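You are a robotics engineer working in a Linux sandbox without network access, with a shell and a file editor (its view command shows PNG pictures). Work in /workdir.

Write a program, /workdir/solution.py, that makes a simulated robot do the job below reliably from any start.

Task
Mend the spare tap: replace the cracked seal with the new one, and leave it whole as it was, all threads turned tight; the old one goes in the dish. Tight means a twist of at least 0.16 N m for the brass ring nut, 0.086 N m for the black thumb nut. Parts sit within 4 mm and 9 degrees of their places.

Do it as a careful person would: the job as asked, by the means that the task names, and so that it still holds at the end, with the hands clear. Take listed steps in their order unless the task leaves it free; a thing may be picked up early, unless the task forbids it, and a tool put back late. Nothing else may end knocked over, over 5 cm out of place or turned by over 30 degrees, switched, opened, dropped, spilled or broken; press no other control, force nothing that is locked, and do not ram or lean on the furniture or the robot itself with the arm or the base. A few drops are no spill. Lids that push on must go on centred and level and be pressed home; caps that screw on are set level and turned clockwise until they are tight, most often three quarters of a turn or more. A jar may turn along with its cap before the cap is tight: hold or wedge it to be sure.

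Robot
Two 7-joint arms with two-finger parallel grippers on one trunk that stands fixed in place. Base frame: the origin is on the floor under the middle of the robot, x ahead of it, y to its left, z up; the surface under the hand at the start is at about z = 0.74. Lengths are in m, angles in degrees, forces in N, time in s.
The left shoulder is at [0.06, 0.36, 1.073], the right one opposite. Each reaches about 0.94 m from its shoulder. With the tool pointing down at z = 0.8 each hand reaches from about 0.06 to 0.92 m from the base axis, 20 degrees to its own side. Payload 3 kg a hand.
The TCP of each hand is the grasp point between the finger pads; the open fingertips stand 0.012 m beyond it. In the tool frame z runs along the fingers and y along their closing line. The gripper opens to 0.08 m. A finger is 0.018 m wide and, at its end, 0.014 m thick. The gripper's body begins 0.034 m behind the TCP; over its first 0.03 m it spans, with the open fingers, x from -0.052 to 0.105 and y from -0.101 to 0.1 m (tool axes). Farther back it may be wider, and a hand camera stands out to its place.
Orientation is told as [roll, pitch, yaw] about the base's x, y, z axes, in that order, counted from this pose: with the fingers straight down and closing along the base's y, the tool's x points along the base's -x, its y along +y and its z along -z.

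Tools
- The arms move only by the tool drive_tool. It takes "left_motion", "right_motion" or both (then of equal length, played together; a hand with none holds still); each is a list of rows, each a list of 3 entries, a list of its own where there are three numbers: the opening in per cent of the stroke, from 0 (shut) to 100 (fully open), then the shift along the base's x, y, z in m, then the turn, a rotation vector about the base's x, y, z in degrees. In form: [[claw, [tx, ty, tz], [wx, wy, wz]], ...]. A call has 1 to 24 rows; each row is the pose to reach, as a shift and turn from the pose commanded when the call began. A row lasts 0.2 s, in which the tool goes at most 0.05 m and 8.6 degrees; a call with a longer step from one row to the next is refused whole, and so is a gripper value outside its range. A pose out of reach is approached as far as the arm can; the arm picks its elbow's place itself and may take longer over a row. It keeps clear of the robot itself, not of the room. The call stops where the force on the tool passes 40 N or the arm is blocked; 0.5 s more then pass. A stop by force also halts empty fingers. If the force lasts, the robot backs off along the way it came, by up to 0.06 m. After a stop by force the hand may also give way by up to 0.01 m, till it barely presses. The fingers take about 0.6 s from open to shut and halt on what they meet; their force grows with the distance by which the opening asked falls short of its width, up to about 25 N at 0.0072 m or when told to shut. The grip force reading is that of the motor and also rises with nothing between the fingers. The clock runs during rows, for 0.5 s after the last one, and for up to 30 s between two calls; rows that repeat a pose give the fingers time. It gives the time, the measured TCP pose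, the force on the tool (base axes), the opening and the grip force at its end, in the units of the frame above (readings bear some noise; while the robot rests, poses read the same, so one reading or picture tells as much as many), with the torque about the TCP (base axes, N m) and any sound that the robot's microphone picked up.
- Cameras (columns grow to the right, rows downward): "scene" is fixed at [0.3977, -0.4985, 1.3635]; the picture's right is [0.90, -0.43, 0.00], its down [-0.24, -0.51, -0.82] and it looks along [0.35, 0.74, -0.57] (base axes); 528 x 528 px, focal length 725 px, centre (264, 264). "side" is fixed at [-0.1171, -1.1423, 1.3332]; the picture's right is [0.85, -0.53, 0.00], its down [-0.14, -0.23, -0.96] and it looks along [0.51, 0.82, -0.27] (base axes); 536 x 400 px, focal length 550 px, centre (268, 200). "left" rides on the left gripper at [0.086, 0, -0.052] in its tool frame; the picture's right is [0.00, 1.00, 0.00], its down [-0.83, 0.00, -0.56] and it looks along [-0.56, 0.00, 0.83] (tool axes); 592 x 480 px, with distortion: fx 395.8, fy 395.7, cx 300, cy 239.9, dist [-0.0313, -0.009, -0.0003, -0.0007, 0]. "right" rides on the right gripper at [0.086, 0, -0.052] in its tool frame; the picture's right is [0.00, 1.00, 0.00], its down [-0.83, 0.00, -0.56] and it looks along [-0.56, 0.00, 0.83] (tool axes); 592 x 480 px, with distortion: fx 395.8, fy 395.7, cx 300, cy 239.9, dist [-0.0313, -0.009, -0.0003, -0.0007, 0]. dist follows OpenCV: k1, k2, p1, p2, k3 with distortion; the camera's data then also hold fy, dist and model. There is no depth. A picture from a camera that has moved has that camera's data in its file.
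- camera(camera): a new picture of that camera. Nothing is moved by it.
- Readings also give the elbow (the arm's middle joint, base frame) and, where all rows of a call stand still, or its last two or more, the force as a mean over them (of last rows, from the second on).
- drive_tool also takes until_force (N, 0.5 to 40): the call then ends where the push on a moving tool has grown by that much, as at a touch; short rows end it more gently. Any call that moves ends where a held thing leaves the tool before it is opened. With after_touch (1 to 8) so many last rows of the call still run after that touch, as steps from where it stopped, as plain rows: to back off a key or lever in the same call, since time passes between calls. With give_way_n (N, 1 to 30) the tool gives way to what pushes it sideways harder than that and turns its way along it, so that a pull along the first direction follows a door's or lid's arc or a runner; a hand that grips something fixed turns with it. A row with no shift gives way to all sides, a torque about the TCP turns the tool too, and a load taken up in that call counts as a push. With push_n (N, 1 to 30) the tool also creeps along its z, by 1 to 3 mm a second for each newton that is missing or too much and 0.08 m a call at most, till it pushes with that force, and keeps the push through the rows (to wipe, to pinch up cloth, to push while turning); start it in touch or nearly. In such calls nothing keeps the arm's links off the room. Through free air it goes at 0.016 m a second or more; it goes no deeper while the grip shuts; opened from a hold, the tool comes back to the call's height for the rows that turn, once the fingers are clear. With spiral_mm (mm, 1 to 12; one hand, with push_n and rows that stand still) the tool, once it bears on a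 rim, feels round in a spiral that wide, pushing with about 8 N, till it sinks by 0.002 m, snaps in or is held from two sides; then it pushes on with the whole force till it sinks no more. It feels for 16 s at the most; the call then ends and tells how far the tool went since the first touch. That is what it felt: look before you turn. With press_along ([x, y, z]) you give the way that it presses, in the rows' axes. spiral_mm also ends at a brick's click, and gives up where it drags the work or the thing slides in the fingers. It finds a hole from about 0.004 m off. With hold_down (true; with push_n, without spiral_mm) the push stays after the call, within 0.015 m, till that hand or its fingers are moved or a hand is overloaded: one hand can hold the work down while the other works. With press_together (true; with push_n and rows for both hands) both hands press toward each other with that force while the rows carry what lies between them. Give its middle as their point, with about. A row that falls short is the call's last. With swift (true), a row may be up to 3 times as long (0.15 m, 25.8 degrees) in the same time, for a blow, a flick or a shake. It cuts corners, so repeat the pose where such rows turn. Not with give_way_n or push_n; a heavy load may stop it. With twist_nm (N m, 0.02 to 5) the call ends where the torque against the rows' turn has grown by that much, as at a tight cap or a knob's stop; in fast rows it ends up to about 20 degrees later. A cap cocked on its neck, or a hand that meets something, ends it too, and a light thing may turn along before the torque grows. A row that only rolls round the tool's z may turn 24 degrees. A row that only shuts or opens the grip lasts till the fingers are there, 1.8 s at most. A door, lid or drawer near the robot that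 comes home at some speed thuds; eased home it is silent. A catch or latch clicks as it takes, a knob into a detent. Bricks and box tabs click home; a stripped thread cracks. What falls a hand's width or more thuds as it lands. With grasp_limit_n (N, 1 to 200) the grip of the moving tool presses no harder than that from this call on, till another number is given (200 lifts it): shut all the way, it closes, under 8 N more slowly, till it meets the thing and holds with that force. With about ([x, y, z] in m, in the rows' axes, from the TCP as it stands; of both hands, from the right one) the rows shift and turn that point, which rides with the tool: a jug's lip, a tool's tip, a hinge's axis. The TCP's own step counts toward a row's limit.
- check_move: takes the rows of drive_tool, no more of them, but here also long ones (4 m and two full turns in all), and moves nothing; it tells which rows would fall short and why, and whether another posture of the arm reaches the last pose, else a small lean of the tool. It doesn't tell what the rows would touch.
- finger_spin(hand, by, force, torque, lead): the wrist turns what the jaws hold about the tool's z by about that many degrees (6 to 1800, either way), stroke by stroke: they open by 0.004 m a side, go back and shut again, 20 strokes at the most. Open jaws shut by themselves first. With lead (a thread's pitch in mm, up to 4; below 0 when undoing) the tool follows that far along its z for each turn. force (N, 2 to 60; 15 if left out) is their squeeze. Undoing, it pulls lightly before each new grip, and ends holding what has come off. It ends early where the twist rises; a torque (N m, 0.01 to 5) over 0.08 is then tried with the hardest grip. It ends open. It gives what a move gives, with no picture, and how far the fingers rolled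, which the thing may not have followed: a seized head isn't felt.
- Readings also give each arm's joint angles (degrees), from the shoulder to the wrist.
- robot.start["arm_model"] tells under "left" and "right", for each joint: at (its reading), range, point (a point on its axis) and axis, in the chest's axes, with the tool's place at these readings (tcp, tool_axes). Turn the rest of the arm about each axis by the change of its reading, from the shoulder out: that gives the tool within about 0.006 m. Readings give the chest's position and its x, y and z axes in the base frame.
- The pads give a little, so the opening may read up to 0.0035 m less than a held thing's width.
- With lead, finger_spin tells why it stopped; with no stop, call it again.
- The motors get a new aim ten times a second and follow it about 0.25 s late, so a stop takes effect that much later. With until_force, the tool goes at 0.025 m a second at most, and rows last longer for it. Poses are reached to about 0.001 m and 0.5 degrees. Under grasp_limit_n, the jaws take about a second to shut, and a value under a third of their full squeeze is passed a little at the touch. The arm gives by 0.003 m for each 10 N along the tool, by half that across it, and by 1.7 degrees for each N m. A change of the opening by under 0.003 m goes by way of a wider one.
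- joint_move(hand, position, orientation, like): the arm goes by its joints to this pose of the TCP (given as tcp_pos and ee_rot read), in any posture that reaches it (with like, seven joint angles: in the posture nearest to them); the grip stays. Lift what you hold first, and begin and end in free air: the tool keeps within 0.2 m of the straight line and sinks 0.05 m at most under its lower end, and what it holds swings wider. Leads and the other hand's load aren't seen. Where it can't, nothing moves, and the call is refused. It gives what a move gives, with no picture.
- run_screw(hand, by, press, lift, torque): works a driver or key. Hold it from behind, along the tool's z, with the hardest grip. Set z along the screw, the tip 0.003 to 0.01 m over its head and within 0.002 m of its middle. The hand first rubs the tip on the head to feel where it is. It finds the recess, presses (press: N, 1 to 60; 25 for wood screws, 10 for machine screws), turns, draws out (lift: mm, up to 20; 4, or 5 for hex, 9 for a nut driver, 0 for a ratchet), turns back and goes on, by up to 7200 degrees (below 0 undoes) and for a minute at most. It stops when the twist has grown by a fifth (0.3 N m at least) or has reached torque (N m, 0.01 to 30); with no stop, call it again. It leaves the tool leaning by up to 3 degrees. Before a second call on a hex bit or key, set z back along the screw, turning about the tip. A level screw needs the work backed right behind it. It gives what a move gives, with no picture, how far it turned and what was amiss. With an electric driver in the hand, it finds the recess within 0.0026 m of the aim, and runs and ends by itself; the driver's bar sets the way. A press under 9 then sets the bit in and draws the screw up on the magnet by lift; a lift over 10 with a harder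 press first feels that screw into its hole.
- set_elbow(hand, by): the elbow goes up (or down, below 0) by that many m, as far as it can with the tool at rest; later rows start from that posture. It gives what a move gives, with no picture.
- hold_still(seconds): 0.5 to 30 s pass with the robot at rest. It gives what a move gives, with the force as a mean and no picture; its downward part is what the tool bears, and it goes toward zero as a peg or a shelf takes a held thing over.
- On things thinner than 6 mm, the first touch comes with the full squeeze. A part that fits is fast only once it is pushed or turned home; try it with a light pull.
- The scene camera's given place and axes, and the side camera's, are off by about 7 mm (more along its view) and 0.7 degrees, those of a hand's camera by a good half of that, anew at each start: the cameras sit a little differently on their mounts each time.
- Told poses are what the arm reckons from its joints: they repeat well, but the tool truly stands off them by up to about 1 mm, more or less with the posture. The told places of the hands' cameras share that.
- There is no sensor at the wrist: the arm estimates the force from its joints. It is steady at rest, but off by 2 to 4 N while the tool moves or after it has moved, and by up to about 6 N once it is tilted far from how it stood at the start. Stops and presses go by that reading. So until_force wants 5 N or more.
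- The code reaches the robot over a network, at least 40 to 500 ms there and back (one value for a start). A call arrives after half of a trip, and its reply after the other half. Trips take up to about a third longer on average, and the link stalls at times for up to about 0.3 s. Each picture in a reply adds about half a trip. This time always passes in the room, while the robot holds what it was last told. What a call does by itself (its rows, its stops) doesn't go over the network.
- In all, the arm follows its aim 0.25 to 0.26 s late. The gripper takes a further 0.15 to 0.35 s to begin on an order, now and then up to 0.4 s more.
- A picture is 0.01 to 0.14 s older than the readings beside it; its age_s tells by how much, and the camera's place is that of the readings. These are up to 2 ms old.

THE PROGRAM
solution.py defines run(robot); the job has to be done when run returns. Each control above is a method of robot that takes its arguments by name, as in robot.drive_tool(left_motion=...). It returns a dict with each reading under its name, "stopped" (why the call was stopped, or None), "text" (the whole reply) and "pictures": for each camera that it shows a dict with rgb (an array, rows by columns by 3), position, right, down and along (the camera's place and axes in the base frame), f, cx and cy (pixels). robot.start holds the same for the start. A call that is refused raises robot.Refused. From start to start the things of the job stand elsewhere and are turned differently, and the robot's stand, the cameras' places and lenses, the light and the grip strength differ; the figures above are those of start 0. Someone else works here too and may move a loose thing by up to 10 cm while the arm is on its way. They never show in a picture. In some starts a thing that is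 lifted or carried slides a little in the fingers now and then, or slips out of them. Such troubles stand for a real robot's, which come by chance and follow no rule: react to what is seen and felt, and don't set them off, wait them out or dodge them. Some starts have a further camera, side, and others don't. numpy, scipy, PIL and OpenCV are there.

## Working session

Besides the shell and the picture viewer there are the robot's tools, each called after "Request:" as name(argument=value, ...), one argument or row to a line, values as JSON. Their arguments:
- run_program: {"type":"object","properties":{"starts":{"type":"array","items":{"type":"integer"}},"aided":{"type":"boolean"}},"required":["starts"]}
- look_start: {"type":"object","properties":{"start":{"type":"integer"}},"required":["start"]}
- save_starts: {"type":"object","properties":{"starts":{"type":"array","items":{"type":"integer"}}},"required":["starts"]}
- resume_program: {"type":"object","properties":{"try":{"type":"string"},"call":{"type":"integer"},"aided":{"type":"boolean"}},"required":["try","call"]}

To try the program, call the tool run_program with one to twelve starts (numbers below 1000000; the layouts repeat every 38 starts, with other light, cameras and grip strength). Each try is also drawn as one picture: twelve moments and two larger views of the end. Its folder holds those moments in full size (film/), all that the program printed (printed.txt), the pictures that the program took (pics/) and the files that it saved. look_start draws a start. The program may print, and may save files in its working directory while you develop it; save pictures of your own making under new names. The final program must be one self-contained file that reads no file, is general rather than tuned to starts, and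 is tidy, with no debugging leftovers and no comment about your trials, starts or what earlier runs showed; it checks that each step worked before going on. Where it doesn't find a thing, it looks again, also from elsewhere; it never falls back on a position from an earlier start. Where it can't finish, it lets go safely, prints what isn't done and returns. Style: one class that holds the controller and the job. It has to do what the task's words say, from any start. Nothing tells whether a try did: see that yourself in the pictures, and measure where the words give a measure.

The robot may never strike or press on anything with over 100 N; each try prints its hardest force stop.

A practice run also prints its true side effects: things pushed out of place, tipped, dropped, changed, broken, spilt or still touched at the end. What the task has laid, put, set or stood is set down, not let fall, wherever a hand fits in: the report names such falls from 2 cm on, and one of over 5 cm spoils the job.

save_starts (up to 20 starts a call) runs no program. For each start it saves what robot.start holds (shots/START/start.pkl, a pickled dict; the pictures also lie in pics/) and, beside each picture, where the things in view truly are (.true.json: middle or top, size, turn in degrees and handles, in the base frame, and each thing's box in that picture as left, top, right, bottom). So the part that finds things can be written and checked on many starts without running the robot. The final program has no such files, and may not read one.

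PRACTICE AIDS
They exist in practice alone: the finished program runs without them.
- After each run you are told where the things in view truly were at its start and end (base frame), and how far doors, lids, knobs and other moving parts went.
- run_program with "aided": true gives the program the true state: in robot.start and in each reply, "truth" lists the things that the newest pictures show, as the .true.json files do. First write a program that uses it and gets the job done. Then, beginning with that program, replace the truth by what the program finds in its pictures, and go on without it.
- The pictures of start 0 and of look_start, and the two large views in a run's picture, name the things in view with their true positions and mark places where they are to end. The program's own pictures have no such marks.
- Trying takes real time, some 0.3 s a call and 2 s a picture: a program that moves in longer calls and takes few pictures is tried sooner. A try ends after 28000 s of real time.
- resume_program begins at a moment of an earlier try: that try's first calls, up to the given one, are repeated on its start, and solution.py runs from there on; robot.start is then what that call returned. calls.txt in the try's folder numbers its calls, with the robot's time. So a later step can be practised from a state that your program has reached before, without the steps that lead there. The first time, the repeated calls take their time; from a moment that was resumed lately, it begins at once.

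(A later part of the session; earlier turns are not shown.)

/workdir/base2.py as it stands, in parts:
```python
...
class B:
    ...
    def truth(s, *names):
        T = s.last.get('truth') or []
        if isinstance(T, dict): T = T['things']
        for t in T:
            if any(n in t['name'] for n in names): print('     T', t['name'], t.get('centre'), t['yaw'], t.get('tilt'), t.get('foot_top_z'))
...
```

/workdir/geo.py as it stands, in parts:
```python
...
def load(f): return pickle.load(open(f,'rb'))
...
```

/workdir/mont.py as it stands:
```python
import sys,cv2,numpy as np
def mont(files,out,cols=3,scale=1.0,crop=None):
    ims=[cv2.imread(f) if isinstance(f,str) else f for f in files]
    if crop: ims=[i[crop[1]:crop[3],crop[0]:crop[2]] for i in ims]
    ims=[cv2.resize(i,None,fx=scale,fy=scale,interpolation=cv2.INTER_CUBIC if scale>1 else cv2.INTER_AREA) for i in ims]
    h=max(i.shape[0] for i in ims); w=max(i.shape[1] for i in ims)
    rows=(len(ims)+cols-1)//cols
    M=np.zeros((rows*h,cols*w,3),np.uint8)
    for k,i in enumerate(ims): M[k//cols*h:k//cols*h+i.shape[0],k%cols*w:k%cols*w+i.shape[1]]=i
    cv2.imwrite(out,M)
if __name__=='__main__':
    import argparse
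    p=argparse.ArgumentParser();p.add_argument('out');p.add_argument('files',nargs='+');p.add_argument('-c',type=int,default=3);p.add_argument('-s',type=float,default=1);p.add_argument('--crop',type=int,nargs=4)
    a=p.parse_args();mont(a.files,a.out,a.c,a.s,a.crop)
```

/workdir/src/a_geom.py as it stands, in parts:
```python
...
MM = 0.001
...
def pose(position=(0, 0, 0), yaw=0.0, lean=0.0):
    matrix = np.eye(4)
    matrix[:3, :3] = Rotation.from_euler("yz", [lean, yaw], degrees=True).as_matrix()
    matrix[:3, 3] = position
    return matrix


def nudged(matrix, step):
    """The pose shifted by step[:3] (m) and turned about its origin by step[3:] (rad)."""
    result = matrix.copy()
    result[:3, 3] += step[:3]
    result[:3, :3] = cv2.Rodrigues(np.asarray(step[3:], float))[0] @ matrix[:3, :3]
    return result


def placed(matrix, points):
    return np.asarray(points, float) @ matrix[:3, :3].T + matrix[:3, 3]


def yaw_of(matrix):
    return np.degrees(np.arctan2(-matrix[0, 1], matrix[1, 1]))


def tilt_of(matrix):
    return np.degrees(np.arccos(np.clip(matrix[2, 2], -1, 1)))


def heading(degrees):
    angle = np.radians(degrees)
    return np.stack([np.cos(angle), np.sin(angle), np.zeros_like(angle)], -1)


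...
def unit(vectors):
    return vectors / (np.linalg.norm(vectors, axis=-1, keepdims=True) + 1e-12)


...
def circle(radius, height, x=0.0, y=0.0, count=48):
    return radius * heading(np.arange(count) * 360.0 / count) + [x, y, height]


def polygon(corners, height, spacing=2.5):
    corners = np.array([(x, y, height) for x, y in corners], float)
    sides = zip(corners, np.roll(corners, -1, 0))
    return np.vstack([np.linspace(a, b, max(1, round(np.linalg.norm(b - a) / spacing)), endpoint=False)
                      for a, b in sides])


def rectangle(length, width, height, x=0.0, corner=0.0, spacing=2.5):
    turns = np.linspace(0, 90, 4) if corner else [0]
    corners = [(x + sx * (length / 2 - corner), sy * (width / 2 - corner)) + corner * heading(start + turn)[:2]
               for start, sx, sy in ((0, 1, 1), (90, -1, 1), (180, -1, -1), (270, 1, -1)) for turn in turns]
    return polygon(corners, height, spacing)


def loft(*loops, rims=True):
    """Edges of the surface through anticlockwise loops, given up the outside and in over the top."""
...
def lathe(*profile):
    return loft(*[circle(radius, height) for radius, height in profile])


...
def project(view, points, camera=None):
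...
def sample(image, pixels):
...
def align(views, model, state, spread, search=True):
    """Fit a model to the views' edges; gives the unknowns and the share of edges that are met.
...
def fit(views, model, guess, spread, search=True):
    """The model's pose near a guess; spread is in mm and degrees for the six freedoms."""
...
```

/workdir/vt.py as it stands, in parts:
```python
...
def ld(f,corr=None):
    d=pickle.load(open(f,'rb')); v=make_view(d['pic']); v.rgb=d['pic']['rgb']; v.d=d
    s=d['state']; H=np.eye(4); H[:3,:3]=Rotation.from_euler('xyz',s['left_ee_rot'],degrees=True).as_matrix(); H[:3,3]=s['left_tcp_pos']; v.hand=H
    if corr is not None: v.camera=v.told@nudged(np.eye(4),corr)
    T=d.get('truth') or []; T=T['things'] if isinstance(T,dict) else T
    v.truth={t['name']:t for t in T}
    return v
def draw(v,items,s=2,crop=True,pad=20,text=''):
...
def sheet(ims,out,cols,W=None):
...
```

View /workdir/v/a.png

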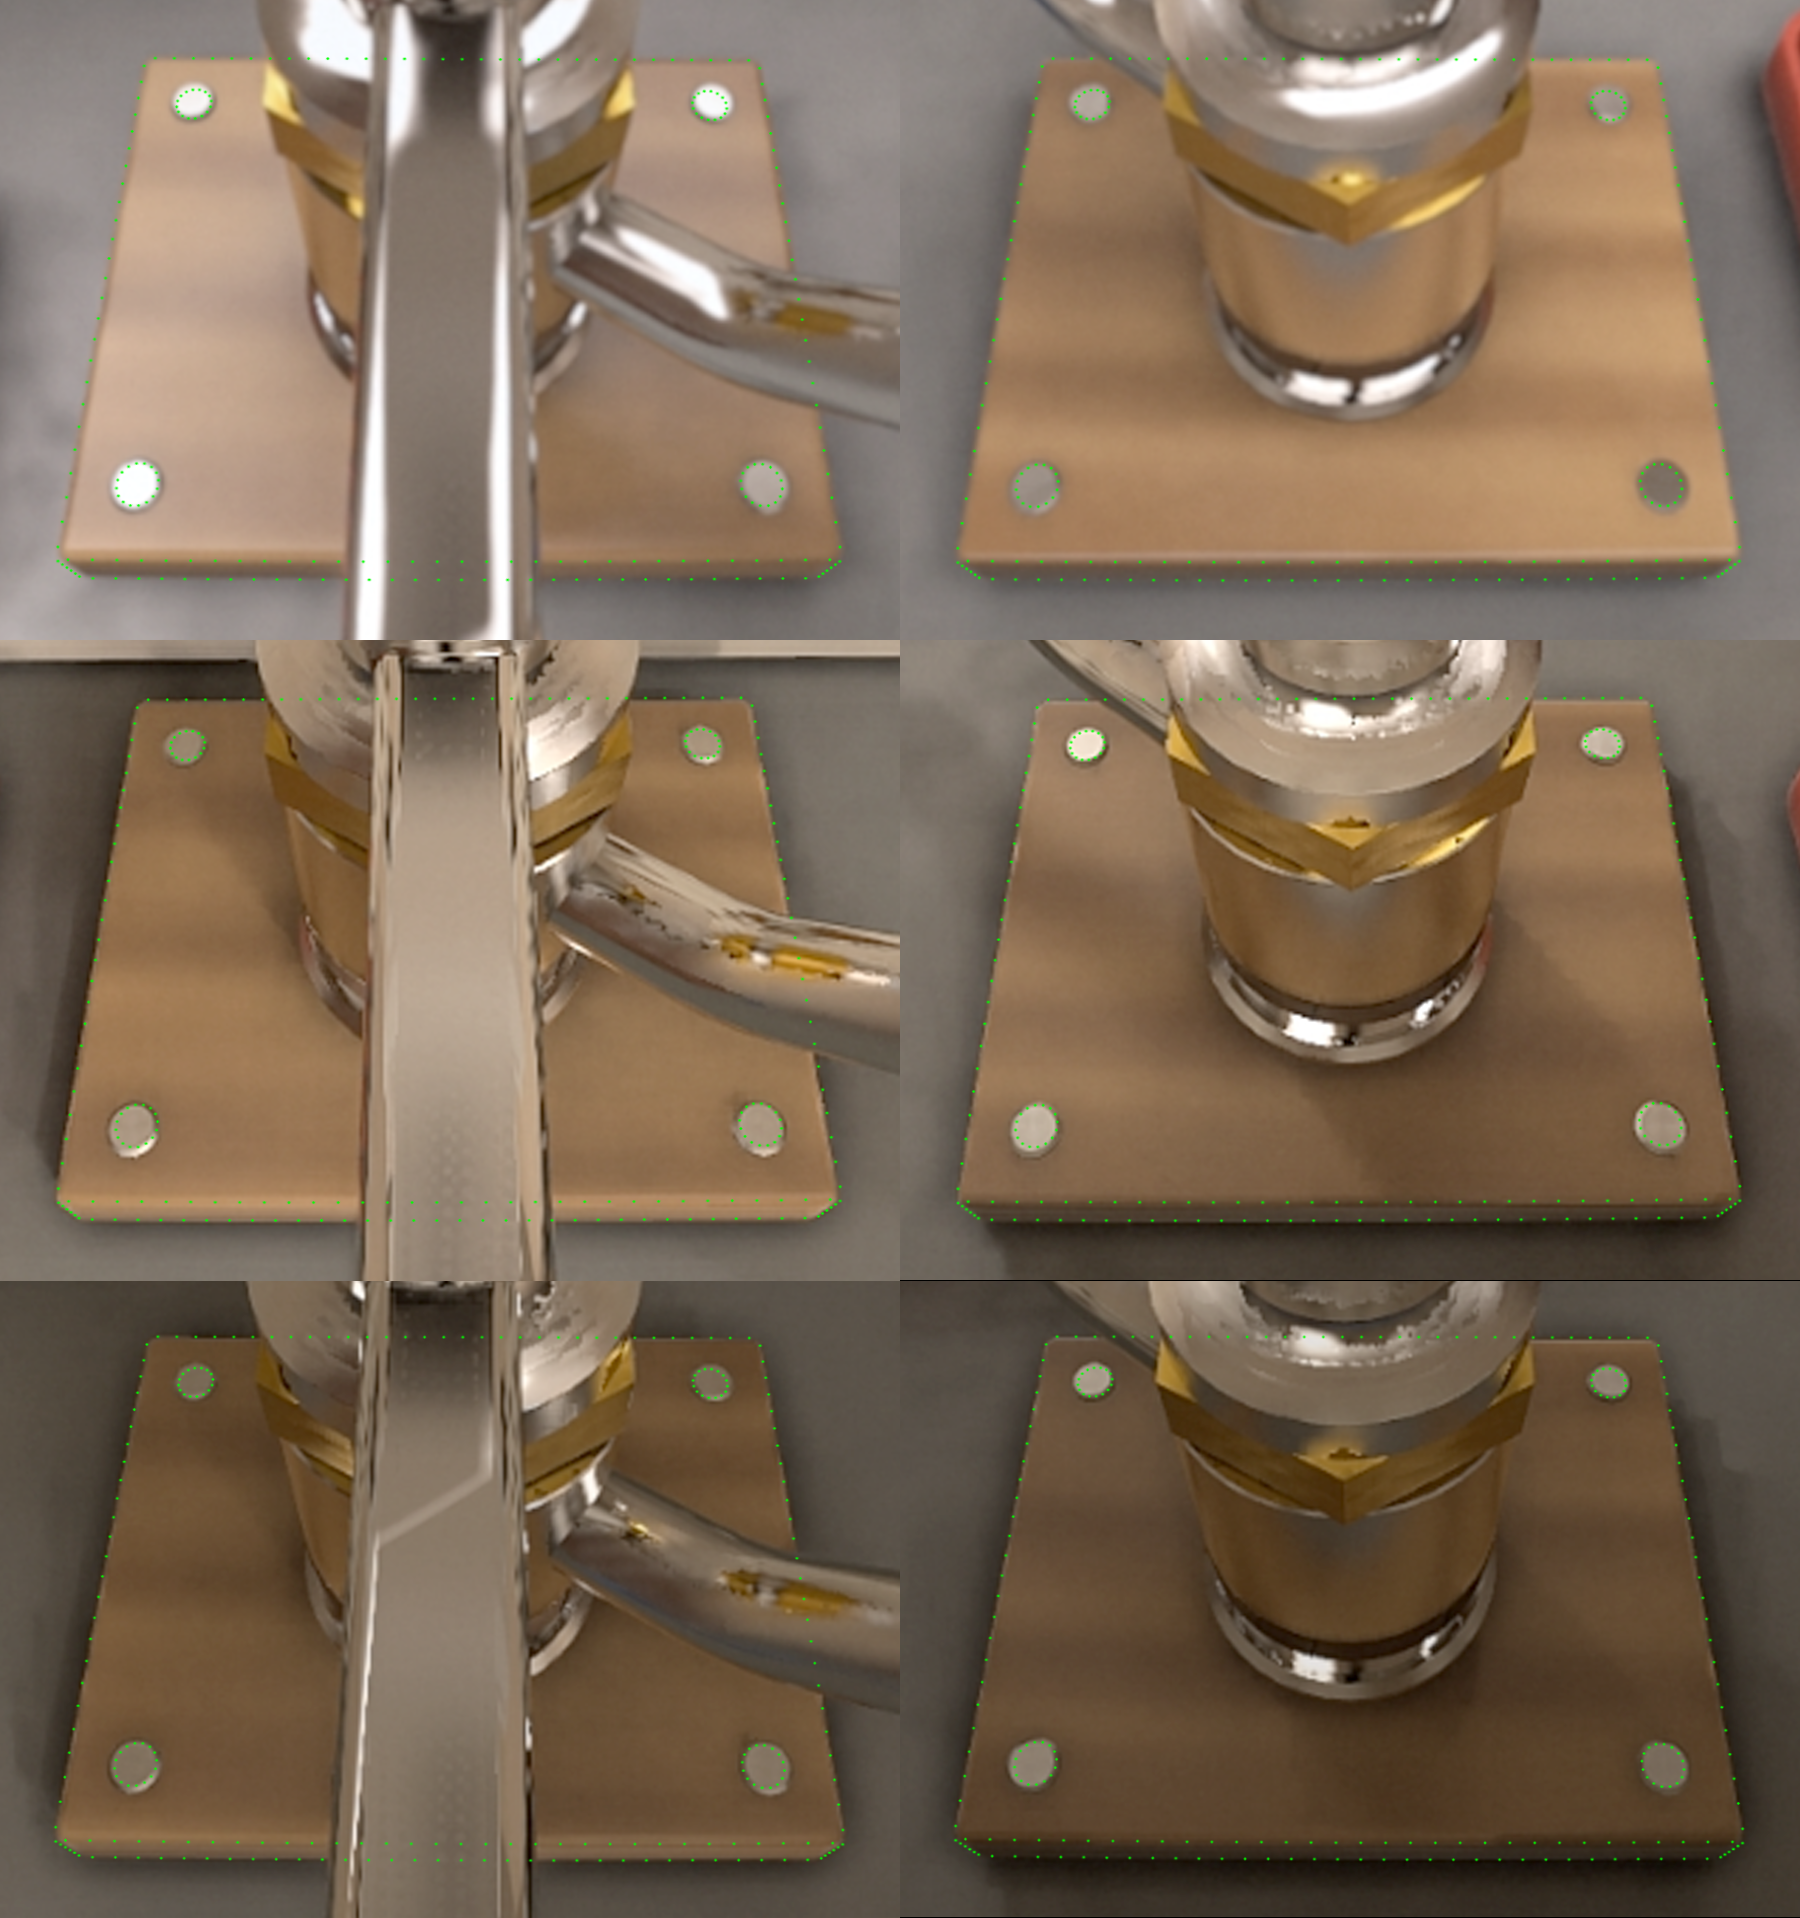

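```bash
cd /workdir && cat >> vt.py <<'EOF'
def rz(pairs,r0,r1,z0,z1,d=0.1,xy=(0,0),S=3):
    "pairs: (view, pose). returns picture of circle scores"
    rs=np.arange(r0,r1,d); zs=np.arange(z1,z0,-d); out=np.zeros((len(zs),len(rs),3)); a=np.arange(0,360,5.); h=heading(a)
    for v,W in pairs:
        eye=(v.camera[:3,3]-W[:3,3])@W[:3,:3]-np.r_[xy,0]*MM; c=h@unit(eye*[1,1,0])
        for i,z in enumerate(zs):
            P=(rs[:,None,None]*h[None]+[xy[0],xy[1],z])*MM
            uv=project(v,placed(W,P)); t=unit(project(v,placed(W,P+heading(a+90)*1e-4))-uv); n=t@[[0,1],[-1,0]]
            def ac(uv):
                s=sample(v.slopes,uv); return np.linalg.norm(s[...,:3]*n[...,:1]+s[...,3:]*n[...,1:],axis=2),np.linalg.norm(s[...,3:]*n[...,:1]-s[...,:3]*n[...,1:],axis=2)
            g,al=ac(uv); g1,_=ac(uv+n*0.8); g2,_=ac(uv-n*0.8)
            sc=g**2/(g**2+v.faint**2+9*al**2)*((g>g1)&(g>g2))
            for k,m in enumerate((c>0.5,np.abs(c)<=0.5,c<-0.5)): out[i,:,2-k]+=sc[:,m].mean(1)/len(pairs)
    im=cv2.resize(np.clip(out*330,0,255).astype(np.uint8),None,fx=S,fy=S,interpolation=cv2.INTER_LINEAR)
    for r in np.arange(np.ceil(r0),r1):
        x=int((r-r0)/d*S+S/2); 
        for z in np.arange(np.ceil(z0),z1+.01): cv2.circle(im,(x,int((z1-z)/d*S+S/2)),1,(255,255,255),-1)
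        if r%2==0: cv2.putText(im,str(int(r)),(x-8,12),0,0.4,(255,255,255),1)
    for z in np.arange(np.ceil(z0),z1):
        if z%2==0: cv2.putText(im,str(int(z)),(0,int((z1-z)/d*S+S/2)+4),0,0.4,(255,255,255),1)
    return im
def hcat(ims,out):
    h=max(i.shape[0] for i in ims); cv2.imwrite(out,np.hstack([np.pad(i,((0,h-i.shape[0]),(0,6),(0,0)),constant_values=90) for i in ims]))
EOF
cat > t4.py <<'EOF'
from vt import *
PLATE=np.vstack([loft(rectangle(99.4,129.4,0.5,spacing=4),rectangle(99.4,129.4,15.3,spacing=4))]+[loft(circle(3.8,17,x,y,16)) for x in (-38,38) for y in (-53,53)])
TOP=loft(circle(10.5,125),circle(10.5,136.5),circle(9,138))
def calib(views,model,W0,n=2):
    sp=np.r_[np.array([3,3,3])*MM,np.radians([.5,.5,.5]),np.array([4,4,0.3])*MM,np.radians([.2,.2,1])]
    def state(x):
        M=nudged(np.eye(4),x[:6]); return nudged(W0,x[6:]),[v.told@M for v in views]
    x,q=align(views,model,state,sp)
    W,c=state(x)
    for v,k in zip(views,c): v.camera=k
    return W,x,q
if __name__=='__main__':
  P=[];P2=[]
  for s in (0,4,9,11,12,20,23,24,31,36):
    vs=[ld(f'runs/023_start{s}/{k}_left.pkl') for k in (4,5,6,7,8,9,10)]; t=time.time()
    A=np.array(vs[0].truth['black thumb nut']['centre']); A[2]=0.74
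    W,x,q=calib(vs,np.vstack([PLATE,TOP]),pose(A+[0.003,-0.003,0]))
    print(s,round(time.time()-t,1),x[:3]*1e3,np.degrees(x[3:6]),(W[:3,3]-A)*1e3,(placed(W,[0,0,.13])-A)*1e3,np.degrees(x[9:]),round(q,2), (ld(f'runs/023_start{s}/11_left.pkl').hand[:3,3]-A)*1e3)
    P+=[(v,W) for v in vs[1:5]]
  hcat([rz(P[::3],4,28,112,142),rz(P[::3],14,34,80,112),rz(P[::3],1,7,10,22,xy=(-38,53)),rz(P[::3],1,7,10,22,xy=(38,-53))],'v/a.png')
EOF
python3 t4.py
```

```text
0 0.6 [-0.98  0.27 -2.94] [ 0.19 -0.51 -0.14] [-0.21  0.94 -0.03] [ -0.2    0.95 129.97] [-0.    0.01 -0.02] 0.52 [  0.    0.4 138.8]
4 0.6 [ 1.26  1.46 -3.57] [-0.03  0.21  0.15] [-0.33  1.46 -0.04] [ -0.23   1.47 129.96] [-0.    0.04  0.1 ] 0.54 [  0.3   0.3 138.8]
9 0.6 [ 0.08 -1.    1.98] [-0.14 -0.18 -0.2 ] [ 2.9  -2.96  0.02] [  3.04  -2.96 130.02] [0.   0.06 0.22] 0.26 [  0.8  -0.1 139. ]
11 0.6 [0.64 0.57 2.31] [ 0.08 -0.17 -0.08] [2.23 0.69 0.02] [  1.74   0.67 130.02] [ 0.01 -0.22 -0.05] 0.48 [  0.1   0.3 139.6]
12 0.6 [-0.77 -1.74 -2.14] [ 0.06 -0.22  0.75] [-1.25 -0.63 -0.02] [ -1.07  -0.77 129.98] [ 0.06  0.08 -0.38] 0.57 [  0.3  -0.4 138.6]
20 0.6 [-2.25  0.98 -3.28] [ 0.42 -0.26  0.39] [-1.43 -1.15 -0.03] [ -1.25  -1.41 129.97] [ 0.11  0.08 -0.31] 0.51 [  0.4  -1.  139.1]
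23 0.6 [-0.15  1.22 -2.55] [-0.21 -0.35  0.55] [ 0.13  1.09 -0.03] [ -0.02   0.94 129.97] [ 0.06 -0.06 -0.57] 0.51 [ -0.1   0.  139.1]
24 0.6 [ 1.32 -2.06  1.94] [-0.08  0.14  0.04] [ 0.7  -0.09  0.03] [  0.7    0.03 130.03] [-0.05  0.    0.1 ] 0.52 [ -0.3  -0.4 138.8]
31 0.6 [-2.09 -0.96  7.19] [ 0.01 -0.03 -0.05] [ 0.15 -0.85  0.06] [  0.27  -0.76 130.06] [-0.04  0.06 -0.06] 0.56 [  0.    0.1 138.8]
36 0.5 [-5.37  0.08  2.44] [0.08 0.05 0.09] [1.28 0.07 0.01] [  1.2    0.15 130.01] [-0.03 -0.03  0.16] 0.51 [ -0.4  -0.5 138.8]
```

View /workdir/v/a.png

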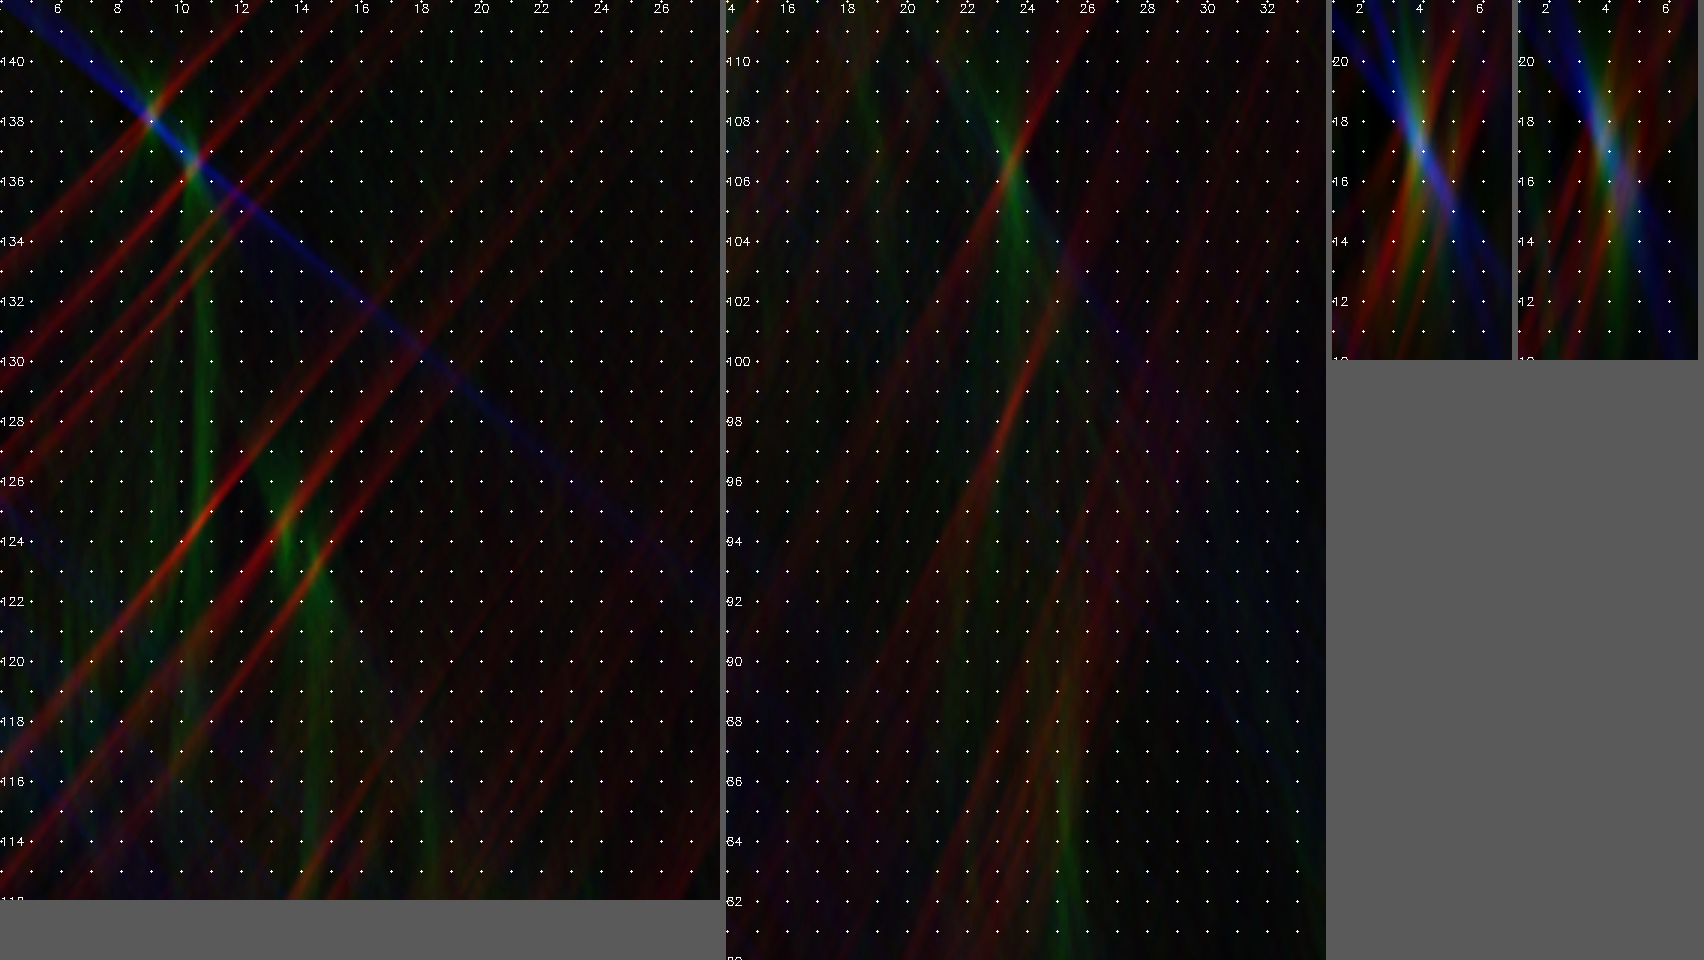

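```bash
cd /workdir && cat > t4.py <<'EOF'
from vt import *
PLATE=np.vstack([loft(rectangle(99.4,129.4,0.5,spacing=4),rectangle(99.4,129.4,15.3,spacing=4))]+[loft(circle(3.9,17,x,y,16)) for x in (-38,38) for y in (-53,53)])
TOP=loft(circle(10.5,124.3),circle(10.5,136.5),circle(9,138))
THUMB=lathe((10.5,0.3),(10.5,12.5),(9,14))
def calib(views,model,W0,M0=np.eye(4),k=1,search=True):
    sp=np.r_[np.array([3,3,3])*MM*k,np.radians([.5,.5,.5])*k,np.array([4*k,4*k,0.3])*MM,np.radians([.2,.2,1])]
    def state(x):
        M=nudged(M0,x[:6]); return nudged(W0,x[6:]),[v.told@M for v in views]
    x,q=align(views,model,state,sp,search)
    W,c=state(x)
    for v,k in zip(views,c): v.camera=k
    return W,nudged(M0,x[:6]),q
def full(s):
    vs=[ld(f'runs/023_start{s}/{k}_left.pkl') for k in (4,9,10,5,6,7,8)]
    A=np.array(vs[0].truth['black thumb nut']['centre']); A[2]=0.74
    W,M,q=calib(vs[:3],PLATE,pose(A+[0.003,-0.003,0]))
    W,M,q=calib(vs,np.vstack([PLATE,TOP]),W,M,0.6)
    return vs,A,W,M,q
if __name__=='__main__':
  for s in (0,4,9,11,12,20,23,24,31,36):
    vs,A,W,M,q=full(s)
    v=ld(f'runs/023_start{s}/11_left.pkl'); v.camera=v.told@M
    T,q2=fit([v],THUMB,pose(A+[0,0,.124]),(2,2,0.5,0,0,0))
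    print(s,M[:3,3]*1e3,Rotation.from_matrix(M[:3,:3]).as_rotvec(degrees=True),(placed(W,[0,0,.13])-A)*1e3,round(q,2),'tcp',(v.hand[:3,3]-A)*1e3,'nut',(T[:3,3]-A)*1e3,round(q2,2))
    print('    ',[ (np.round((fit([v],THUMB,pose(A+[0,0,.124]),(2,2,0,0,0,0))[0][:2,3]-A[:2])*1e3,1)).tolist() for v in vs])
EOF
python3 t4.py; grep -n "move\|drive" runs/023_start11/printed.txt | tail -12 | cut -c1-200
```

```text
0 [-0.98  0.11 -3.01] [ 0.15 -0.51 -0.15] [ -0.2    0.94 129.97] 0.54 tcp [  0.    0.4 138.8] nut [  0.12   0.67 123.93] 0.62
     [[-0.5, 1.0], [-0.1, 0.7], [0.1, 1.4], [-0.1, 0.8], [-0.4, 0.8], [-0.2, 1.0], [-0.2, 1.0]]
4 [ 1.2   1.34 -3.67] [-0.06  0.23  0.12] [ -0.21   1.49 129.95] 0.55 tcp [  0.3   0.3 138.8] nut [ -0.12   1.25 123.92] 0.66
     [[-0.4, 1.4], [-0.2, 1.5], [-0.1, 1.4], [-0.4, 1.5], [-0.1, 1.6], [-0.7, 0.7], [-0.0, 1.4]]
9 [-3.9   2.2   4.14] [-0.14 -0.18 -0.13] [ -0.96   0.77 130.  ] 0.54 tcp [  0.8  -0.1 139. ] nut [ -0.88   0.93 124.01] 0.53
     [[-0.7, 0.3], [-0.7, 0.9], [-1.0, 0.8], [-1.0, 0.7], [-1.1, 0.8], [-0.9, 0.6], [-0.9, 1.1]]
11 [0.68 0.31 2.18] [ 0.01 -0.18 -0.07] [  1.77   0.66 130.03] 0.49 tcp [  0.1   0.3 139.6] nut [  1.01   0.87 123.46] 0.56
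     [[1.8, 0.7], [1.8, 0.6], [1.6, 0.7], [2.0, 0.5], [1.6, 0.6], [1.7, 0.8], [1.7, 0.6]]
12 [-0.93 -1.9  -2.22] [ 0.02 -0.16  0.67] [ -1.08  -0.77 129.99] 0.59 tcp [  0.3  -0.4 138.6] nut [ -1.15  -0.85 124.24] 0.59
     [[-1.2, -0.8], [-1.0, -0.6], [-1.1, -0.7], [-1.1, -0.9], [-1.0, -0.8], [-0.9, -0.7], [-1.1, -0.8]]
20 [-2.42  0.79 -3.42] [ 0.36 -0.21  0.31] [ -1.25  -1.42 129.97] 0.53 tcp [  0.4  -1.  139.1] nut [ -1.02  -1.53 124.09] 0.63
     [[-1.4, -1.5], [-1.3, -1.0], [-1.2, -1.6], [-1.3, -1.4], [-1.2, -1.5], [-1.2, -1.4], [-1.2, -1.4]]
23 [-0.29  1.02 -2.68] [-0.27 -0.3   0.46] [ -0.01   0.95 129.97] 0.53 tcp [ -0.1   0.  139.1] nut [  0.09   0.89 123.89] 0.5
     [[-0.3, 0.7], [0.1, 1.2], [0.1, 1.1], [-0.1, 0.9], [0.0, 1.0], [-0.0, 1.0], [0.0, 0.8]]
24 [ 1.32 -2.27  1.85] [-0.14  0.14  0.04] [  0.74   0.02 130.03] 0.53 tcp [ -0.3  -0.4 138.8] nut [  0.57   0.27 123.97] 0.54
     [[0.8, 0.1], [0.9, -0.0], [0.4, 0.0], [1.0, 0.1], [0.7, 0.1], [0.5, 0.1], [0.8, -0.0]]
31 [-2.11 -1.12  7.1 ] [-0.04 -0.02 -0.07] [  0.29  -0.75 130.06] 0.58 tcp [  0.    0.1 138.8] nut [  0.23  -0.63 124.02] 0.67
     [[-0.1, -0.7], [-0.1, -0.6], [0.2, -1.1], [0.5, -0.8], [0.3, -0.6], [0.3, -0.7], [0.4, -0.8]]
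36 [-5.35 -0.13  2.33] [0.02 0.05 0.1 ] [  1.23   0.15 130.01] 0.52 tcp [ -0.4  -0.5 138.8] nut [  1.04   0.25 123.86] 0.56
     [[1.3, -0.2], [1.3, 0.2], [1.3, 0.0], [1.3, 0.4], [1.2, 0.2], [0.9, 0.2], [1.3, 0.1]]
11:[29.8] drive_tool: p=[0.7649, 0.1149, 0.9904] r=[0.0, 0.0, -90.0] F=[0.1, -0.2, -2.6] T=[-0.12, 0.13, -0.03] w=0.0 gf=18.4 q=[4.1, 43.3, 22.9, 69.3, -16.5, 70.6, -63.2] stop=None
12:[31.3] move: p=[0.7948, 0.1148, 0.9007] r=[0.0, 0.0, -90.0] F=[-0.9, -0.7, -2.6] T=[0.02, -0.03, -0.04] w=0.0 gf=19.0 q=[6.5, 55.6, 20.5, 60.6, -18.3, 66.7, -64.2] stop=None
13:[33.8] move: p=[0.7948, 0.1151, 0.8912] r=[0.0, 0.1, -90.0] F=[0.0, -2.4, -0.3] T=[0.32, 0.03, 0.09] w=0.0 gf=18.6 q=[6.5, 56.2, 20.3, 60.9, -18.4, 65.8, -64.1] stop=stopped in row 8 (left hand): t
14:[34.8] move: p=[0.7948, 0.1152, 0.9] r=[0.0, 0.0, -90.0] F=[3.3, -0.9, -2.9] T=[0.09, 0.28, 0.01] w=0.0 gf=18.7 q=[6.5, 55.5, 20.4, 60.8, -18.3, 66.6, -64.2] stop=None
15:[36.4] drive_tool: p=[0.7946, 0.115, 0.9] r=[0.0, 0.0, -90.0] F=[2.4, -0.8, -2.3] T=[0.08, 0.24, 0.03] w=0.0361 gf=0.0 q=[6.5, 55.6, 20.4, 60.7, -18.3, 66.6, -64.2] stop=None
16:[37.7] move: p=[0.7947, 0.1148, 0.8789] r=[0.0, 0.0, -90.0] F=[1.0, 0.0, -1.4] T=[-0.09, 0.18, 0.02] w=0.0361 gf=0.1 q=[6.6, 57.1, 20.0, 61.1, -18.6, 64.7, -64.0] stop=None
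17:[39.2] drive_tool: p=[0.7953, 0.1152, 0.8791] r=[0.1, 0.0, -90.0] F=[5.3, 0.0, -2.4] T=[-0.17, 0.28, 0.06] w=0.0198 gf=23.5 q=[6.6, 57.1, 20.0, 61.0, -18.6, 64.6, -64.0] stop=None
18:[40.8] drive_tool: p=[0.7953, 0.1152, 0.8791] r=[0.1, 0.0, -90.0] F=[1.3, -0.1, -2.9] T=[-0.06, 0.27, 0.03] w=0.0359 gf=0.1 q=[6.6, 57.2, 20.0, 61.0, -18.6, 64.6, -64.0] stop=None
19:[42.4] move: p=[0.795, 0.1149, 0.8796] r=[-0.2, 0.1, 179.4] F=[-0.4, -0.8, -1.6] T=[0.09, 0.08, 0.03] w=0.0359 gf=0.1 q=[0.0, 60.2, 32.4, 60.2, -30.6, 67.2, -150.1] stop=None
20:[44.1] drive_tool: p=[0.7951, 0.1153, 0.8796] r=[-0.2, 0.1, 179.9] F=[0.6, 1.9, -2.8] T=[-0.14, 0.07, 0.0] w=0.0202 gf=24.6 q=[0.1, 60.1, 32.3, 60.2, -30.5, 67.3, -149.7] stop=None
21:[46.1] drive_tool: p=[0.7949, 0.1145, 0.8786] r=[-0.3, 0.0, 179.9] F=[0.2, 0.7, -2.9] T=[-0.08, 0.13, 0.0] w=0.0363 gf=0.0 q=[0.1, 60.2, 32.3, 60.1, -30.5, 67.2, -149.6] stop=None
22:[47.4] move: p=[0.7949, 0.115, 0.9202] r=[-0.3, 0.1, 179.9] F=[0.8, -0.2, -2.8] T=[0.08, 0.13, 0.0] w=0.0363 gf=0.1 q=[0.0, 57.2, 33.1, 59.3, -29.4, 70.8, -150.2] stop=None
```

```bash
cd /workdir && cat > t5.py <<'EOF'
from t4 import *
fs=['runs/004_start1/%d_left.pkl'%i for i in (7,8,9,10)]+['runs/006_start1/%d_left.pkl'%i for i in (2,3)]+['runs/009_start1/%d_left.pkl'%i for i in (1,3,4,5)]+['runs/008_start1/11_left.pkl','runs/008_start1/13_left.pkl']+['runs/014_start1/%d_left.pkl'%i for i in (4,6,7,8)]
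vs=[ld(f) for f in fs]
W,M,q=calib(vs,PLATE,pose([.795,.115,.74]),nudged(np.eye(4),np.load('corr1.npy')),0.5)
W,M,q=calib(vs,PLATE,W,M,0.5)
print(W[:3,3]*1e3,M[:3,3]*1e3,Rotation.from_matrix(M[:3,:3]).as_rotvec(degrees=True),q,np.load('corr1.npy')*1e3)
pickle.dump((W,M),open('cal1.pkl','wb'))
import glob
for f in sorted(glob.glob('runs/01[124789]_start1/*_left.pkl'),key=lambda f:(f[:8],int(f.split('/')[-1].split('_')[0]))):
    v=ld(f); print(f[5:8],f.split('/')[-1][:-9],np.round(v.hand[:3,3]*1e3),v.d['state']['left_ee_rot'],v.d['state']['left_grip_width'])
EOF
python3 t5.py
```

```text
[796.33 115.65 740.72] [-0.38 -2.14 -4.12] [ 0.28 -0.2  -0.52] 0.5290688960269162 [-0.38 -1.81 -4.1   5.28 -3.1  -9.82]
011 1 [791. 545. 920.] [0.0, 29.9, 90.0] 0.0716
011 2 [793. 120. 900.] [0.1, 49.8, 120.4] 0.0677
011 3 [792. 119. 830.] [0.1, 49.9, 120.2] 0.0677
011 4 [793. 119. 787.] [0.1, 50.2, 119.7] 0.0677
011 6 [793. 119. 900.] [-0.1, 49.8, 119.6] 0.0485
012 1 [682.  43. 860.] [-0.1, 50.3, 119.9] 0.0644
012 2 [793. 120. 901.] [0.2, 50.1, 120.2] 0.0485
012 3 [793. 119. 920.] [0.3, 50.0, 120.3] 0.0644
012 4 [756. 492. 860.] [-0.1, 0.1, -124.2] 0.0405
012 5 [758. 492. 771.] [0.3, -0.2, -123.7] 0.0405
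012 6 [757. 491. 920.] [-0.2, 0.0, -124.1] 0.0168
012 7 [765.  70. 920.] [0.5, 0.2, -125.1] 0.0168
012 8 [764.  69. 854.] [0.1, 0.1, -125.1] 0.0168
012 9 [795. 115. 900.] [-0.3, -0.1, 59.6] 0.0445
012 10 [796. 115. 876.] [-0.2, -0.3, 60.2] 0.0445
014 1 [629. 190. 900.] [-0.4, -0.1, -2.9] 0.068
014 2 [629. 191. 753.] [0.0, 0.0, -2.8] 0.0513
014 3 [796. 115. 900.] [-0.1, 0.1, 0.2] 0.0513
014 4 [796. 115. 860.] [0.0, 0.1, 0.2] 0.0513
014 5 [796. 115. 849.] [0.0, 0.1, 0.2] 0.0513
014 6 [795. 115. 849.] [0.1, 0.2, -119.5] 0.0513
014 7 [795. 115. 841.] [-1.3, 0.1, -144.6] 0.0656
014 8 [795. 115. 920.] [-1.1, 0.3, -144.7] 0.0
017 1 [764.  70. 920.] [-0.2, 0.2, -124.7] 0.0399
017 2 [764.  70. 812.] [-0.2, 0.2, -124.7] 0.0399
017 3 [764.  70. 812.] [-0.2, 0.2, -124.7] 0.0168
017 4 [764.  70. 815.] [-0.1, 0.1, -124.9] 0.0168
017 5 [764.  69. 850.] [-0.1, 0.2, -124.9] 0.0168
017 6 [764.  70. 920.] [-0.1, 0.2, -124.9] 0.0168
017 7 [763.  70. 862.] [0.1, 0.4, -125.0] 0.0168
018 1 [799. 379. 830.] [-0.3, -0.1, -0.1] 0.0678
018 2 [799. 380. 754.] [-0.1, -0.1, -0.1] 0.0462
018 3 [795. 115. 920.] [-0.2, -0.1, -0.1] 0.0462
018 4 [795. 114. 921.] [-0.1, -0.1, -0.1] 0.0643
018 5 [720. 380. 831.] [-0.1, -0.1, -0.1] 0.0442
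018 6 [719. 379. 754.] [0.0, 0.2, 0.0] 0.0272
018 7 [794. 115. 920.] [0.1, 0.2, 0.0] 0.0272
018 8 [794. 115. 919.] [-0.2, 0.2, 0.0] 0.0442
018 9 [617. 130. 830.] [-0.2, 0.2, 0.0] 0.0401
018 10 [618. 129. 754.] [-0.2, 0.3, 0.0] 0.0201
018 11 [794. 114. 920.] [-0.2, 0.3, 0.0] 0.0199
018 12 [794. 115. 895.] [-0.2, 0.3, 0.0] 0.0199
018 13 [794. 114. 886.] [-0.2, 0.3, 0.0] 0.0199
018 14 [795. 116. 883.] [-0.1, 0.9, -40.3] 0.024
019 1 [795. 115. 920.] [-0.1, -0.1, -0.1] 0.0643
019 2 [796. 115. 920.] [-0.8, -0.1, -57.5] 0.0399
```

```bash
cd /workdir && cat > t6.py <<'EOF'
from t4 import *
W0,M=pickle.load(open('cal1.pkl','rb'))
def L(r,k):
    v=ld(f'runs/{r}_start1/{k}_left.pkl'); v.camera=v.told@M; return v
SEAL=lathe((25,0),(25,9),(19.5,9))
SLEEVE=lathe((25,0),(25,46),(20,46))
DOME=lathe((23.4,0),(23.4,8.4),(16,12.5),(13.5,12.5))
HEX=np.vstack([loft(polygon(26*heading(np.arange(6)*60.)[:,:2],0),polygon(26*heading(np.arange(6)*60.)[:,:2],12)),loft(circle(18.3,12))])
HUB=np.vstack([lathe((14.4,0),(14.4,11),(13.3,12.3)),loft(rectangle(9,9,12.3,spacing=1.5))])
def inh(v,off,yaw=0,lean=0): return v.hand@pose(off,yaw)
cases={'seal':(SEAL,[(L('012',2),None),(L('011',6),None),(L('012',1),'t')]),
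}
ims=[];R=[]
# seal
P=[]
for v,g in ((L('012',2),pose([.796,.115,.885])),(L('011',6),pose([.796,.115,.885])),(L('012',1),pose([.685,.039,.74]))):
    W,q=fit([v],SEAL,g,(3,3,1,2,2,0)); print('seal',W[:3,3]*1e3,tilt_of(W),q); P.append((v,W)); ims.append(draw(v,[(SEAL,W)]))
R.append(rz(P,16,28,-3,13))
P=[]
for v in (L('012',5),L('012',6),L('012',7),L('017',3),L('017',6)):
    g=v.hand@pose([-.055,0,-.032]); W,q=fit([v],SLEEVE,g,(2,2,2,2,2,0)); print('sleeve',(np.linalg.inv(v.hand)@W)[:3,3]*1e3,tilt_of(W),q); P.append((v,W)); ims.append(draw(v,[(SLEEVE,W)]))
R.append(rz(P,16,28,38,50))
P=[]
for v,g in ((L('018',1),pose([.8,.38,.74])),(L('018',2),pose([.8,.38,.74])),(L('018',3),pose([.795,.115,.906])),(L('018',4),pose([.796,.115,.838]))):
    W,q=fit([v],DOME,g,(2,2,.3,0,0,0)); print('dome',W[:3,3]*1e3,q); P.append((v,W)); ims.append(draw(v,[(DOME,W)]))
R.append(rz(P,10,27,-3,16))
P=[]
for v,g in ((L('014',1),pose([.629,.19,.74],27)),(L('014',2),pose([.629,.19,.74],27)),(L('014',3),pose([.796,.115,.887],30)),(L('012',9),pose([.796,.115,.886],60))):
    W,q=fit([v],HEX,g,(2,2,.5,1,1,3)); print('hex',W[:3,3]*1e3,yaw_of(W),q); P.append((v,W)); ims.append(draw(v,[(HEX,W)]))
R.append(rz(P,14,27,-3,16))
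P=[]
for v,g in ((L('018',5),pose([.72,.38,.74])),(L('018',2),pose([.72,.38,.74])),(L('018',7),pose([.795,.115,.906]))):
    W,q=fit([v],HUB,g,(2,2,.3,0,0,2)); print('hub',W[:3,3]*1e3,yaw_of(W),q); P.append((v,W)); ims.append(draw(v,[(HUB,W)]))
R.append(rz(P,8,18,-3,16))
for v,g in ((L('018',9),pose([.617,.13,.74])),(L('018',10),pose([.617,.13,.74])),(L('018',11),pose([.794,.114,.906]))):
    W,q=fit([v],THUMB,g,(2,2,.3,0,0,0)); print('thumb',W[:3,3]*1e3,q); ims.append(draw(v,[(THUMB,W)]))
hcat([cv2.resize(r,None,fx=.8,fy=.8,interpolation=cv2.INTER_AREA) for r in R],'v/b.png'); sheet(ims,'v/a.png',5,380)
EOF
python3 t6.py
```

```text
seal [797.46 114.19 883.5 ] 0.9332923739336595 0.6637694299375031
seal [795.88 115.43 884.96] 0.5130871213389427 0.7578048505573862
seal [686.3   38.55 739.1 ] 0.3474185307219624 0.8585958559719554
sleeve [-56.36  -0.19 -31.72] 0.21177270368000664 0.568706072435513
sleeve [-56.71   0.47 -31.29] 0.339236186483351 0.5913157036800848
sleeve [-55.74   0.18 -32.11] 0.2952106908277843 0.5136040434419065
sleeve [-55.52   0.28 -32.4 ] 1.0688071091851827 0.4014320476318678
sleeve [-55.47   0.16 -33.66] 1.2476402301975498 0.4737309816327941
dome [800.87 380.77 740.05] 0.46292194941481657
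dome [802.1  379.72 740.26] 0.33726953891503547
dome [798.04 115.37 906.43] 0.2821837047345416
dome [797.27 115.82 838.17] 0.36174143289191474
hex [629.7  191.59 739.91] 27.310769778576926 0.6131606652766062
hex [629.59 191.67 740.37] 27.174921415422418 0.6474413146792286
hex [796.47 115.4  886.76] 30.144675790906582 0.6805853345730221
hex [796.2  115.49 886.14] 60.03953060628832 0.5273225512787963
hub [720.87 381.11 740.14] 0.02636674238929609 0.5607024782220229
hub [721.51 380.36 739.83] 0.1670180502071891 0.4724204689682902
hub [797.09 115.02 906.19] -0.08920259124018977 0.3465281144294696
thumb [620.91 130.16 740.11] 0.7180629714087307
thumb [621.11 130.09 740.12] 0.6490838001030057
thumb [797.28 114.74 905.84] 0.519120932761522
```

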